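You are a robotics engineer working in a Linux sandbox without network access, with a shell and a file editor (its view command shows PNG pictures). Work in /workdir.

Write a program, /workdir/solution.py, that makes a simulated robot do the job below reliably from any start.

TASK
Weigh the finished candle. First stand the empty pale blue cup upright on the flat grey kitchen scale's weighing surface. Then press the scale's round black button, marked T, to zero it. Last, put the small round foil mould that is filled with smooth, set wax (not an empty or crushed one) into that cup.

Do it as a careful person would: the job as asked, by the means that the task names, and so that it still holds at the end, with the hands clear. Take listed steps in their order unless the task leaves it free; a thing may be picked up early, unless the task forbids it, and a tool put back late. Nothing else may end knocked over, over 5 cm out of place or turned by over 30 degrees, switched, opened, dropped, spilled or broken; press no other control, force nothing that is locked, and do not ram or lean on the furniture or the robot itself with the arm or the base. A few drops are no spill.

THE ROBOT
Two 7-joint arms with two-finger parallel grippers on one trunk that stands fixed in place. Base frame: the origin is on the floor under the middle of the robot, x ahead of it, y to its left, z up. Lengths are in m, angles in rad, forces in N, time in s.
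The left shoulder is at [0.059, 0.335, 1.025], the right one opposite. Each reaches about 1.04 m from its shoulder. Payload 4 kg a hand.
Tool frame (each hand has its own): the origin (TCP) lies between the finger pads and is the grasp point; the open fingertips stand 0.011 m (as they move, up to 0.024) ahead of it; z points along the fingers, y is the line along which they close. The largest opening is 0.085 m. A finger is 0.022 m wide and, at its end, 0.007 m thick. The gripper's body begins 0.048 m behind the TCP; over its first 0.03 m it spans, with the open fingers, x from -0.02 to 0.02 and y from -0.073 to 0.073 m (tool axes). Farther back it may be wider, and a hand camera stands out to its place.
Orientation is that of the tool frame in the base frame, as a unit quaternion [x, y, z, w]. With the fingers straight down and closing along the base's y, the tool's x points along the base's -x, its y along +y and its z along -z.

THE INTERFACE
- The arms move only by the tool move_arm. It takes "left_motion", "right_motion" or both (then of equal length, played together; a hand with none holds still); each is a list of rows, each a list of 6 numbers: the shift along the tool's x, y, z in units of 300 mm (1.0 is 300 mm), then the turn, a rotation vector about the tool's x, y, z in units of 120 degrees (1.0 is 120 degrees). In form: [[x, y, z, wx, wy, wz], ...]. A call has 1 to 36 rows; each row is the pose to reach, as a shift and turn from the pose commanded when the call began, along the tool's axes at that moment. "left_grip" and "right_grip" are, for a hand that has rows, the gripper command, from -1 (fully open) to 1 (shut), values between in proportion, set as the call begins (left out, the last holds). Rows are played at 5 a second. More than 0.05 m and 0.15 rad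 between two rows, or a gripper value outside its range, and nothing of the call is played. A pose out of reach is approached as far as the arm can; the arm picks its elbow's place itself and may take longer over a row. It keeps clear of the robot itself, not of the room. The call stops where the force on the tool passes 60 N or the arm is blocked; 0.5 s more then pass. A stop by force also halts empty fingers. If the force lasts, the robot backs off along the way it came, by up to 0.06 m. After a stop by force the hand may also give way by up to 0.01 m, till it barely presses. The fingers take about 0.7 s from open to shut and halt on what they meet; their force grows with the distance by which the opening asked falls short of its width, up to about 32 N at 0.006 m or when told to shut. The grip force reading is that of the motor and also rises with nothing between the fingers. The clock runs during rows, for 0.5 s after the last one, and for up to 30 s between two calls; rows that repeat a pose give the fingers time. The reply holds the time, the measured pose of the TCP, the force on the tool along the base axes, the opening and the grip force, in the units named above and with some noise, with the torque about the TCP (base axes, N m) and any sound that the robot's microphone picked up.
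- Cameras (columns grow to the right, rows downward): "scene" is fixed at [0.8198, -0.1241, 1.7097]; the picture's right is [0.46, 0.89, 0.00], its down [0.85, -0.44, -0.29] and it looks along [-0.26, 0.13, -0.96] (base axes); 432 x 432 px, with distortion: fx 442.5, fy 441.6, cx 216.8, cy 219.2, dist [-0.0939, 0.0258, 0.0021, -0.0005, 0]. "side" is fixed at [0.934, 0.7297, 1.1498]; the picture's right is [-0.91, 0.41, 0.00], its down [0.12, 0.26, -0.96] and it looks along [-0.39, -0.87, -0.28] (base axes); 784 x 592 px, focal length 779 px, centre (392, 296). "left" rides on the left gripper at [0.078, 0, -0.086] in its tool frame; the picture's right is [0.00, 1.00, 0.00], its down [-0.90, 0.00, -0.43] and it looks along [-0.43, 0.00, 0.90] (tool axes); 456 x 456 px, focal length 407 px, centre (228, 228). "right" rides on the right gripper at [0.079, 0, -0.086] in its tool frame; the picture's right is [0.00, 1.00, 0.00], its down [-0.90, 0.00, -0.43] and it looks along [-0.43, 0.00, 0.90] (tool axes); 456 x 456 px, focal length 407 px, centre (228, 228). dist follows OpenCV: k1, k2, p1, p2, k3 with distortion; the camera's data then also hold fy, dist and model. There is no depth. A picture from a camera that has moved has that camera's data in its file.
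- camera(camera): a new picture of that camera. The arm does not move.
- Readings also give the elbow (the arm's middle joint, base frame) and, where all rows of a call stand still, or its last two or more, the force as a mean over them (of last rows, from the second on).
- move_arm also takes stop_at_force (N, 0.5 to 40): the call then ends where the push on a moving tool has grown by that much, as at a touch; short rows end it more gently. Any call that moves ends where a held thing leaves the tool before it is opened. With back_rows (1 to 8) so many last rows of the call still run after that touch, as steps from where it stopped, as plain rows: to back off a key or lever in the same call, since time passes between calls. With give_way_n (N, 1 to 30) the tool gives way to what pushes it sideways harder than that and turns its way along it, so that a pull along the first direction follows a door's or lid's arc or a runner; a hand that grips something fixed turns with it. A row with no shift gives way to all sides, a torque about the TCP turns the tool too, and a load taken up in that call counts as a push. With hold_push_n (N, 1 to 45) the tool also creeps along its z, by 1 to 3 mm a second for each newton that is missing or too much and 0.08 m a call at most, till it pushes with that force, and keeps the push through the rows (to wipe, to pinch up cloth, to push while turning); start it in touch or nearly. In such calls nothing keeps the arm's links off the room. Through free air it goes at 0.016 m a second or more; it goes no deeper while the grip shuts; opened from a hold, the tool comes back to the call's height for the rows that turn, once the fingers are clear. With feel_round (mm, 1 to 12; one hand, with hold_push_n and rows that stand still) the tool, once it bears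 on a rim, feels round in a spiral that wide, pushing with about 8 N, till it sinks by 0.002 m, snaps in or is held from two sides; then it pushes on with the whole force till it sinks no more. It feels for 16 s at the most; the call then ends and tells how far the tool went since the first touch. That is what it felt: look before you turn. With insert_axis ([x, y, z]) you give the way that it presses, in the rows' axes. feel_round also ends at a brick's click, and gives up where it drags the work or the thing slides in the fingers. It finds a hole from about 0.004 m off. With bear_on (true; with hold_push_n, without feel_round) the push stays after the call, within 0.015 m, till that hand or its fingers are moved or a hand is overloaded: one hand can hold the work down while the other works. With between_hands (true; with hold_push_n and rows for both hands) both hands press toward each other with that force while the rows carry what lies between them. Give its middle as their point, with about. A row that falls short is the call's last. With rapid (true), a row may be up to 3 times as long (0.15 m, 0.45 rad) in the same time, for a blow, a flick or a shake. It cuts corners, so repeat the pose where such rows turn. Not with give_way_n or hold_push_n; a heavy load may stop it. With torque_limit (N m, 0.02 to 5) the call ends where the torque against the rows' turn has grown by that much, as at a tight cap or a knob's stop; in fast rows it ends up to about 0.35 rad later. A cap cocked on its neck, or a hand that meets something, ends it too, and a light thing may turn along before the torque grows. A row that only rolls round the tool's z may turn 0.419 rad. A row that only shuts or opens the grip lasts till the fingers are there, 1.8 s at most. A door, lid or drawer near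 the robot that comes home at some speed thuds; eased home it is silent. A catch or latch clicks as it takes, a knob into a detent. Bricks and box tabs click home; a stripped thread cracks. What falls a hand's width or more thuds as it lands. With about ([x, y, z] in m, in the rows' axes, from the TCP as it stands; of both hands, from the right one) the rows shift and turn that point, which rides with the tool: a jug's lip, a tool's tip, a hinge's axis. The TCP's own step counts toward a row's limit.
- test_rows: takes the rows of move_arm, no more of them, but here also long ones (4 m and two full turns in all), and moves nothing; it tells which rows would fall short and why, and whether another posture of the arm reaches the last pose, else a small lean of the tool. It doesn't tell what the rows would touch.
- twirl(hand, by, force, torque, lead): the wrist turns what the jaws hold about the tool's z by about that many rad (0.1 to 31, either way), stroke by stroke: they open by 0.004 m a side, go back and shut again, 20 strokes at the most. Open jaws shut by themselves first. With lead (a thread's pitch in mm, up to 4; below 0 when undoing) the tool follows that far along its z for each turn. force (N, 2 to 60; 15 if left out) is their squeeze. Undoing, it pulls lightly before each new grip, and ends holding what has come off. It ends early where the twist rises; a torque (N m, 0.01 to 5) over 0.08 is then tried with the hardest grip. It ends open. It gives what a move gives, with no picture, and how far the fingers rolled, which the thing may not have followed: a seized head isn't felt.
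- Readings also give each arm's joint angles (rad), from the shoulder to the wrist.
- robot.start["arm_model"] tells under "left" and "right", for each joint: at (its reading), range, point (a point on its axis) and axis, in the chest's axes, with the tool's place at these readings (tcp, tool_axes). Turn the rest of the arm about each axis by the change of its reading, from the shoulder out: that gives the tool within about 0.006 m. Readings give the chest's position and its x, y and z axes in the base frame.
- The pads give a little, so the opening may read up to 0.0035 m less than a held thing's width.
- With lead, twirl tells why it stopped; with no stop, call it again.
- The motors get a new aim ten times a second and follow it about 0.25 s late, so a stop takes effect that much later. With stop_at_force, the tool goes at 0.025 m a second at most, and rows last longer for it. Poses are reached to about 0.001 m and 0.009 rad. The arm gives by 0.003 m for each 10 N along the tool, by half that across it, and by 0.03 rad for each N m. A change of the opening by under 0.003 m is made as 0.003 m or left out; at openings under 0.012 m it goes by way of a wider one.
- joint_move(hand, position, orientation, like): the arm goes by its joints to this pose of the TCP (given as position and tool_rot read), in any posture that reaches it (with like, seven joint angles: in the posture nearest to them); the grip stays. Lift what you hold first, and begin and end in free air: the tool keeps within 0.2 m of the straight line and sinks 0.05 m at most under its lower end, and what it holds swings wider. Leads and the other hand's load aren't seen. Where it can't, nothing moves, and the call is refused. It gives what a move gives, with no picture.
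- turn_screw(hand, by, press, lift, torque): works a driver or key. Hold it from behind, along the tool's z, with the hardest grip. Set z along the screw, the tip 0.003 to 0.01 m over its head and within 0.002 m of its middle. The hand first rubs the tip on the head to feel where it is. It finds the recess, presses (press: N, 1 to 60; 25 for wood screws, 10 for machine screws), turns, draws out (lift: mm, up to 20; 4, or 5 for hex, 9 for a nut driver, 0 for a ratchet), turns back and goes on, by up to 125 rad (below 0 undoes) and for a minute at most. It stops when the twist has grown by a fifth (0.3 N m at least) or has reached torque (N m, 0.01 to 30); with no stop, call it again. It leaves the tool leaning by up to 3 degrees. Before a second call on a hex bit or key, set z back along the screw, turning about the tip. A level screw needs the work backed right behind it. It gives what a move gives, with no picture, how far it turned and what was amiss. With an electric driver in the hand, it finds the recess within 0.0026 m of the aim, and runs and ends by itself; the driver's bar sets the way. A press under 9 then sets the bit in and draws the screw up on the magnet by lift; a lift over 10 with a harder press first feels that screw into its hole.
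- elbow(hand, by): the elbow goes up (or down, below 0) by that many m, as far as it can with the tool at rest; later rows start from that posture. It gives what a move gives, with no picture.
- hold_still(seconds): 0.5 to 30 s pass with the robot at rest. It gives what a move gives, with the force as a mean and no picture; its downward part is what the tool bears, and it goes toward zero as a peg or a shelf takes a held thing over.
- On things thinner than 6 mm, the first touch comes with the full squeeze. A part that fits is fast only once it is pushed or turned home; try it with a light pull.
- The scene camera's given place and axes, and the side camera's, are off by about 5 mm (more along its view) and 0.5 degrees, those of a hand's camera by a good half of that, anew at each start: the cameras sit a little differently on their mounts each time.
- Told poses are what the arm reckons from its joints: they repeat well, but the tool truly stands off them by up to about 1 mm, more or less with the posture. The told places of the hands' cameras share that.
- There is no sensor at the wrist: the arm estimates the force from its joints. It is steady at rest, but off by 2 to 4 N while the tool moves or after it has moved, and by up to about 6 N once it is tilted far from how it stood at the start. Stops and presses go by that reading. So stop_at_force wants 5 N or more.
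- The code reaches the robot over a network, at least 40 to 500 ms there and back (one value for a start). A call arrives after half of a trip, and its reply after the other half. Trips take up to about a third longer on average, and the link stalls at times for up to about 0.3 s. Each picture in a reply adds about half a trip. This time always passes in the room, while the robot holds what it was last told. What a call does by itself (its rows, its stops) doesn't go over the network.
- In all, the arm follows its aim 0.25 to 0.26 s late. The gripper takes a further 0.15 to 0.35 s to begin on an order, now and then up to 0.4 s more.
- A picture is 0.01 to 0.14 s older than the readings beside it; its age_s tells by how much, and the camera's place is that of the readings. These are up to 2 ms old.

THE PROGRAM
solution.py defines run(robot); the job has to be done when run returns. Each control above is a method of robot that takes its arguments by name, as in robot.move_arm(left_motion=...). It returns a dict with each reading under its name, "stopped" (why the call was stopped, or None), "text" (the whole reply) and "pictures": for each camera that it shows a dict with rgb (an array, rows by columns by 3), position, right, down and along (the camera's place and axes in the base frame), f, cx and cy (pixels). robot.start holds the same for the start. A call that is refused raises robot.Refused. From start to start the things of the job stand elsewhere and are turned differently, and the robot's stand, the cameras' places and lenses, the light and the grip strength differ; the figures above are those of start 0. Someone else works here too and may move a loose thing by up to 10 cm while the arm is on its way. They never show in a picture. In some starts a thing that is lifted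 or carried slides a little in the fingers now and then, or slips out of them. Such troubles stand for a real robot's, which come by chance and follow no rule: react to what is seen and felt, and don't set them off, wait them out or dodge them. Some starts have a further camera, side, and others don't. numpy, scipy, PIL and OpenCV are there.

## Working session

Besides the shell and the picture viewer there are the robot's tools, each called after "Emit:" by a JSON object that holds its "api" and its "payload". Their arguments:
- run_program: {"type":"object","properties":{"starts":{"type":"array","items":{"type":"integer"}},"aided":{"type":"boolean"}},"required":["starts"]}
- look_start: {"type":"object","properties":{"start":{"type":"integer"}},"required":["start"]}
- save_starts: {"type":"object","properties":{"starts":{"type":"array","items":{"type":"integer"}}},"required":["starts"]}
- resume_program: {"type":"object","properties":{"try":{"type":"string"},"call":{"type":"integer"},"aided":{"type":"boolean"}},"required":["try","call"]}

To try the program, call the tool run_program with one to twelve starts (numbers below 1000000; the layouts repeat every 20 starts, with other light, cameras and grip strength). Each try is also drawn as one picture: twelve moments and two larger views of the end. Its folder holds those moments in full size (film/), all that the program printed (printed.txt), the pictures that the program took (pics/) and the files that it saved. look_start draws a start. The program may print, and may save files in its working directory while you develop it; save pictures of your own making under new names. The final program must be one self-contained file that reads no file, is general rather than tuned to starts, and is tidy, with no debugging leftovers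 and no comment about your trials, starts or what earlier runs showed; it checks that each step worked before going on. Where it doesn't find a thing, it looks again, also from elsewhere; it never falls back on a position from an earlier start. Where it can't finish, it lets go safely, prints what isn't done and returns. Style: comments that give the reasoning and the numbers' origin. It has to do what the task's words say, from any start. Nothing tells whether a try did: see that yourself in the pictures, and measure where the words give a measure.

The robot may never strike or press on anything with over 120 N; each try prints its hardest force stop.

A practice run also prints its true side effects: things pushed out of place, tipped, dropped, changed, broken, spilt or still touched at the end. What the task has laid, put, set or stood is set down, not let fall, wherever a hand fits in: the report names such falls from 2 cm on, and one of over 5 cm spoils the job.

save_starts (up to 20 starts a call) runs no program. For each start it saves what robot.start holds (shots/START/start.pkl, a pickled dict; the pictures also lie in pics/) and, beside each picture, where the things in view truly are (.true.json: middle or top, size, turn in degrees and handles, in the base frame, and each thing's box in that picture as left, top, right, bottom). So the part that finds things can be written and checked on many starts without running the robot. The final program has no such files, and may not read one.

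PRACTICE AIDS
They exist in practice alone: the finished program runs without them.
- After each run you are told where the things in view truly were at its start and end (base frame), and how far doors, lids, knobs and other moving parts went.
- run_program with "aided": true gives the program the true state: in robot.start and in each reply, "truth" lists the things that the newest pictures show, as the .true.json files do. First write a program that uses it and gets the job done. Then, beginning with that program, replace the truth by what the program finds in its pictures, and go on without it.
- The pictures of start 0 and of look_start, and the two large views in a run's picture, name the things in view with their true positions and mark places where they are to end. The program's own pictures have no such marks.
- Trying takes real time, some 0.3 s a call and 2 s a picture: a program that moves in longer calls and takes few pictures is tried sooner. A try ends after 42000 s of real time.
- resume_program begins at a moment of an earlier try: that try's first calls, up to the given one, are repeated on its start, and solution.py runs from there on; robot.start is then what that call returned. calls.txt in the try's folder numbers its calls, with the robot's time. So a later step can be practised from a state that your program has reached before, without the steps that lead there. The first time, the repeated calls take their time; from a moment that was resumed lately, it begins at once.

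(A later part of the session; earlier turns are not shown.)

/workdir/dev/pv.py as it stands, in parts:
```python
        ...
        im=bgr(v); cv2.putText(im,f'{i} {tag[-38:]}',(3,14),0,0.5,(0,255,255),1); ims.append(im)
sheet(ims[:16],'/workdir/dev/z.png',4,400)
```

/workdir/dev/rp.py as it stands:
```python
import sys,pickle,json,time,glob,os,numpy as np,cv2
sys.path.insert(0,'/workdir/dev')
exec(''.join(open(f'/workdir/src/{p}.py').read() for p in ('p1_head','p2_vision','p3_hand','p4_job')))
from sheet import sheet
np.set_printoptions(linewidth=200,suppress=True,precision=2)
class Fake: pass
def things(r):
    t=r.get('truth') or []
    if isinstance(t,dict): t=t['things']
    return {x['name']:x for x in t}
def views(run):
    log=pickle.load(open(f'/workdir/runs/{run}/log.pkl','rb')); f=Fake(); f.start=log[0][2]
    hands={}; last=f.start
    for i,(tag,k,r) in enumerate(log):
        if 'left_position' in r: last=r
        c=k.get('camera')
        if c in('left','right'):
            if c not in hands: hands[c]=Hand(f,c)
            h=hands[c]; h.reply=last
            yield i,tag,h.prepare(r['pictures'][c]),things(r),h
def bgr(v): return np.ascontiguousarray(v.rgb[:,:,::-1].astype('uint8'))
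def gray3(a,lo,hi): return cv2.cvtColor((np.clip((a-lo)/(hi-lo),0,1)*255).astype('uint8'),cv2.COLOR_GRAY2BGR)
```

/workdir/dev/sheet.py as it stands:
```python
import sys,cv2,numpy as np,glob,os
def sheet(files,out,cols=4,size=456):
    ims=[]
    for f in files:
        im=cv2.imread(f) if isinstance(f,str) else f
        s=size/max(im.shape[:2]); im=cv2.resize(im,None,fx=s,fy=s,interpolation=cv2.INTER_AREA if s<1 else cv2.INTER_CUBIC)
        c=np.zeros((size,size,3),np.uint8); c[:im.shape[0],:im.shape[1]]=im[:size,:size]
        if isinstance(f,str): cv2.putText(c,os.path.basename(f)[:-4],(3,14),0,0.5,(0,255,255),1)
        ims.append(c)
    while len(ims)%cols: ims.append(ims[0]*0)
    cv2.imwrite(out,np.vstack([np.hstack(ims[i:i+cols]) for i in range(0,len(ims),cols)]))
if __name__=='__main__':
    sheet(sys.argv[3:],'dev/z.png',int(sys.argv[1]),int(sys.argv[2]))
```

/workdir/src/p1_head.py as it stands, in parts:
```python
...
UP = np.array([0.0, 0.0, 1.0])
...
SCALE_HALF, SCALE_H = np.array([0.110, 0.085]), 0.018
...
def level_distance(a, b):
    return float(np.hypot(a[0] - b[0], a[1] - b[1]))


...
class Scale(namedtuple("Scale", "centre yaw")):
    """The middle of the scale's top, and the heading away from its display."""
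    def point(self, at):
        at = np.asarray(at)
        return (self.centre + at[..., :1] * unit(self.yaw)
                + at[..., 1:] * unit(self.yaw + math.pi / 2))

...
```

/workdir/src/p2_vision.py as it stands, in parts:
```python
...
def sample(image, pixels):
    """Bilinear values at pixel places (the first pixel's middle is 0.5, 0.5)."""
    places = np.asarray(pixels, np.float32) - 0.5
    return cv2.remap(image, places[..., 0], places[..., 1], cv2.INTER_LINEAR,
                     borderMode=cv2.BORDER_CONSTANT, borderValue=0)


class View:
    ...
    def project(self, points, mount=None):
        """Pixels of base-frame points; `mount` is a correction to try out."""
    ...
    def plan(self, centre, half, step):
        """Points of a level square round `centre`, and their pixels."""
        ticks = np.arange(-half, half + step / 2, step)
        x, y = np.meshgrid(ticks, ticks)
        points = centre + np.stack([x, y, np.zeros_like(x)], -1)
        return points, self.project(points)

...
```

```bash
cd /workdir && cat > dev/rel.py <<'E'
exec(open('/workdir/dev/rp.py').read())
for run in sys.argv[1:]:
    run=os.path.basename(run.rstrip('/'))
    log=pickle.load(open(f'/workdir/runs/{run}/log.pkl','rb')); out=run; c0=None; on=False
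    for i,(tag,k,r) in enumerate(log):
        if 'left_position' not in r or i==0: continue
        h='right' if 'right_motion' in k else 'left'
        th=things(r); c=th.get('weighing cup'); m=th.get('wax-filled foil mould')
        if not c or not m: continue
        if ('put_mould' in tag or 'release' in tag) and 'pick' not in tag and 'find' not in tag and level_distance(m['centre'],c['centre'])<0.015:
            if c0 is None: c0=np.array(c['centre']); out+=f" lean{math.acos(-Rotation.from_quat(r[h+'_tool_rot']).as_matrix()[2,2]):.2f}"
            g=k.get(h+'_grip'); d=((np.array(c['centre'])-c0)*1000).round().astype(int)
            out+=f" |{'' if g is None else f'a{(1-g)*42.5:.0f}'} w{r[h+'_opening']*1000:.1f} z{m['centre'][2]*1000-793:.0f}"+(f" C{d.tolist()}" if d.any() else '')+(f" t{c['tilt']}" if c['tilt'] else '')
    print(out)
E
python dev/rel.py runs/012* runs/010*
```

```text
012_start11 lean0.44 | w38.4 z31 | w38.4 z31 | w38.4 z23 |a41 w40.1 z23 C[1, 0, 0] |a36 w38.4 z22 | w38.4 z24 |a42 w39.1 z1 C[1, 0, 1] |a36 w37.2 z0 C[1, 0, 0] |a28 w27.9 z0 C[1, 0, 0] | w27.9 z0 C[1, 0, 0]
012_start12
012_start13 lean0.44 | w38.9 z30 | w38.9 z23 C[1, 0, 0] |a41 w40.0 z23 C[1, 0, 0] |a36 w38.9 z23 C[1, 0, 0] | w38.9 z26 C[1, -1, 0] |a42 w40.9 z0 C[1, 0, 0] |a36 w34.7 z0 C[1, 0, 0] |a28 w27.5 z0 C[1, 0, 0] | w27.5 z0 C[1, 0, 0]
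012_start14 lean0.44 | w38.3 z30 | w38.3 z22 |a41 w40.3 z22 C[1, 0, 0] |a36 w38.3 z22 C[1, 0, 0] | w38.3 z24 C[1, 0, 0] |a42 w40.9 z0 C[1, 0, 0] |a36 w35.7 z0 C[1, 0, 0] |a28 w27.5 z0 C[1, 0, 0] | w27.5 z0 C[1, 0, 0]
012_start15 lean0.45 | w38.8 z30 | w38.8 z30 | w38.8 z22 |a41 w40.8 z22 |a36 w38.8 z21 | w38.8 z24 |a42 w41.6 z0 |a36 w34.8 z0 |a28 w27.6 z0 | w27.6 z0
012_start16 lean0.44 | w38.9 z30 | w38.9 z23 |a41 w40.0 z22 |a36 w38.9 z22 | w38.9 z25 |a42 w41.6 z0 C[-1, 0, 1] t1 |a36 w36.5 z0 C[-1, 0, 0] |a28 w28.4 z0 C[-1, 0, 0] | w28.4 z0 C[-1, 0, 0]
012_start17 lean0.44 | w38.4 z30 | w38.4 z22 |a41 w40.8 z23 |a36 w38.4 z22 | w38.4 z24 |a42 w40.0 z0 |a36 w35.2 z0 |a28 w28.0 z0 | w28.0 z0
012_start18 lean0.44 | w38.4 z31 | w38.4 z22 C[1, 0, 0] |a41 w39.9 z22 C[1, 0, 0] |a36 w38.4 z21 C[1, -1, 0] | w38.4 z24 C[1, -1, 0] |a42 w40.8 z0 |a36 w36.0 z0 |a28 w28.1 z0 | w28.1 z0
012_start19 lean0.44 | w38.0 z39 | w38.0 z31 |a41 w40.3 z17 |a36 w38.3 z16 | w38.3 z19 |a42 w41.9 z0 |a36 w36.3 z0 |a28 w28.4 z0 | w28.4 z0
012_start20 lean0.44 | w38.9 z30 | w38.9 z21 |a41 w39.6 z20 |a36 w38.9 z20 | w38.9 z22 |a42 w40.3 z0 C[-1, 0, 1] |a36 w34.4 z0 C[-1, 0, 0] |a28 w28.5 z0 C[-1, 0, 0] | w28.5 z0 C[-1, 0, 0]
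012_start21 lean0.45 | w38.5 z31 | w38.5 z23 C[0, -1, 0] |a41 w41.0 z24 C[1, -1, 0] |a36 w38.5 z23 C[0, -1, 0] | w38.5 z25 C[0, -1, 0] |a42 w41.0 z0 C[1, -1, 0] |a36 w36.0 z0 C[1, -1, 0] |a28 w28.1 z0 C[1, -1, 0] | w28.1 z0 C[1, -1, 0]
012_start22 lean0.44 | w38.5 z31 | w38.5 z23 |a41 w40.8 z16 C[1, 1, 0] |a36 w38.5 z15 | w38.5 z18 |a42 w42.0 z0 |a36 w36.0 z0 |a28 w28.0 z0 | w28.0 z0
010_start0
010_start4 lean0.44 | w38.4 z31 | w38.4 z31 | w38.4 z22 |a41 w40.8 z22 |a36 w38.4 z21 | w38.4 z23 |a42 w41.7 z0 |a36 w36.0 z0 |a28 w28.1 z0 | w28.1 z0
010_start6 lean0.44 | w38.4 z30 | w38.4 z23 |a41 w40.8 z22 C[1, 0, 0] |a36 w38.4 z21 C[1, 0, 0] | w38.4 z24 C[1, 0, 0] |a42 w42.0 z0 C[1, 1, 0] |a36 w36.0 z0 C[1, 1, 0] |a28 w28.1 z0 C[1, 1, 0] | w28.1 z0 C[1, 1, 0]
```

```bash
cd /workdir && cat > dev/t_g.py <<'E'
exec(open('/workdir/dev/rp.py').read())
ims=[]
def glitter(view,centre,half,step=0.0007):
    points,pixels=view.plan(centre,half,step)
    light=np.log(sample(view.grey,pixels)+10)
    gx,gy=cv2.Sobel(light,cv2.CV_32F,1,0,ksize=3)/8,cv2.Sobel(light,cv2.CV_32F,0,1,ksize=3)/8
    s=0.002/step
    a,b,c=(cv2.GaussianBlur(t,(0,0),s) for t in (gx*gx,gx*gy,gy*gy))
    lam=np.sqrt(np.maximum((a+c)/2-np.sqrt(((a-c)/2)**2+b*b),0))
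    return pixels,lam
for run,lo,hi in (('009_start4',80,112),('010_start0',69,100),('012_start12',52,76)):
    n=0
    for i,tag,v,th,h in views(run):
        m=th.get('wax-filled foil mould')
        if not(lo<=i<hi) or not m: continue
        c=np.array(m['centre']); p=v.project(c)
        if not(20<p[0]<436 and 20<p[1]<436): continue
        pixels,lam=glitter(v,c,0.07)
        im=np.clip(sample(v.rgb,pixels),0,255).astype('uint8')[:,:,::-1].copy()
        cv2.putText(im,f'{run[4:]} {i}',(3,14),0,0.4,(0,255,255),1)
        ims+=[im,gray3(lam,0,0.1),gray3(sample(v.redness,pixels),0,0.5),gray3(sample(v.blueness,pixels),-0.15,0.2)]
        n+=1
        if n==4:break
sheet(ims,'/workdir/dev/z.png',8,200)
E
python dev/t_g.py
```

```text
(no output)
```

View /workdir/dev/z.png

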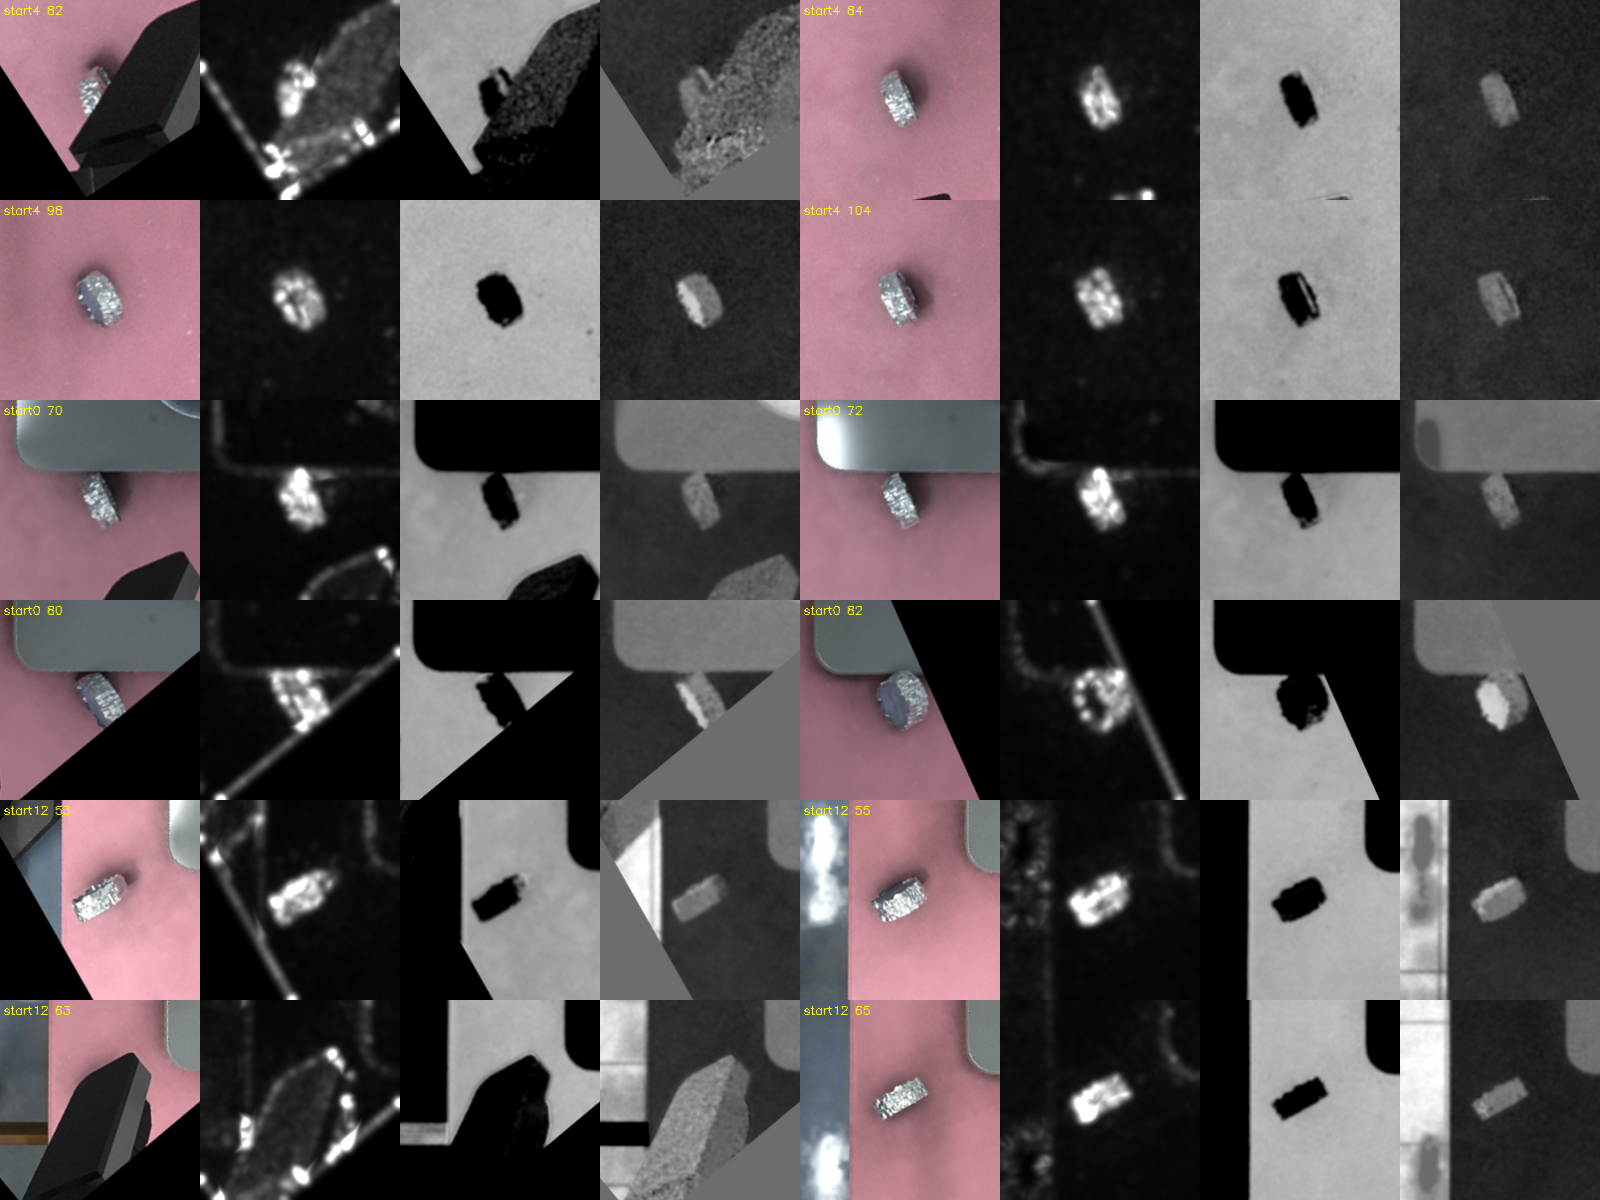

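```bash
cd /workdir && cat > dev/moves.py <<'E'
exec(open('/workdir/dev/rp.py').read())
for run in sys.argv[1:]:
    run=os.path.basename(run.rstrip('/'))
    if not os.path.exists(f'/workdir/runs/{run}/log.pkl'): continue
    log=pickle.load(open(f'/workdir/runs/{run}/log.pkl','rb')); last={}; lastp=None
    for i,(tag,k,r) in enumerate(log):
        th=things(r)
        for n in ('weighing cup','wax-filled foil mould','kitchen scale'):
            if n in th:
                c=np.array(th[n]['centre'])
                if n in last and level_distance(c,last[n])>0.012 and not any(w in tag for w in ('carry','let_go')) and c[2]<0.8:
                    print(run,i,tag[-28:],n[:8],last[n][:2].tolist(),'->',c[:2].tolist(),round(level_distance(c,last[n]),3),'hand dist before/after',round(np.linalg.norm(lastp-last[n]),3),round(np.linalg.norm(np.array(r.get('left_position',lastp))-last[n]),3))
                last[n]=c
        if 'left_position' in r: lastp=np.array(r['left_position'])
E
python dev/moves.py runs/008* runs/009* runs/010* runs/012*
cat > dev/t_s.py <<'E'
exec(open('/workdir/dev/rp.py').read())
ims=[]
for run in sorted(glob.glob('/workdir/runs/012*'))[:8]:
    for i,tag,v,th,h in views(os.path.basename(run)):
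        if tag=='stand_cup/look':
            im=bgr(v); sc=Scale(np.array(th['kitchen scale']['centre'])+0.009*UP,0.0)
            cv2.polylines(im,[v.project(sc.point(SCALE_HALF*[[1,1],[1,-1],[-1,-1],[-1,1]])).astype(np.int32)],True,(0,255,0),1)
            ims.append(im)
sheet(ims,'/workdir/dev/z.png',4,400)
E
python dev/t_s.py
```

```text
008_start1 50 put_mould/pick/go wax-fill [0.568, 0.192] -> [0.561, 0.136] 0.056 hand dist before/after 0.083 0.023
008_start3 11 stand_cup/pick/go weighing [0.657, 0.268] -> [0.613, 0.194] 0.086 hand dist before/after 0.239 0.08
009_start10 9 stand_cup/pick/go weighing [0.749, 0.111] -> [0.674, 0.149] 0.084 hand dist before/after 0.239 0.078
009_start9 42 put_mould/pick/go wax-fill [0.702, 0.156] -> [0.651, 0.139] 0.054 hand dist before/after 0.213 0.084
012_start11 9 stand_cup/pick/go weighing [0.711, 0.262] -> [0.641, 0.308] 0.084 hand dist before/after 0.237 0.079
012_start12 46 put_mould/pick/go wax-fill [0.573, 0.006] -> [0.592, 0.048] 0.046 hand dist before/after 0.079 0.022
012_start14 9 stand_cup/pick/go weighing [0.82, 0.239] -> [0.761, 0.235] 0.059 hand dist before/after 0.238 0.08
012_start16 9 stand_cup/pick/go weighing [0.598, 0.232] -> [0.681, 0.204] 0.088 hand dist before/after 0.238 0.078
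012_start21 9 stand_cup/pick/go weighing [0.681, 0.292] -> [0.594, 0.311] 0.089 hand dist before/after 0.238 0.078
```

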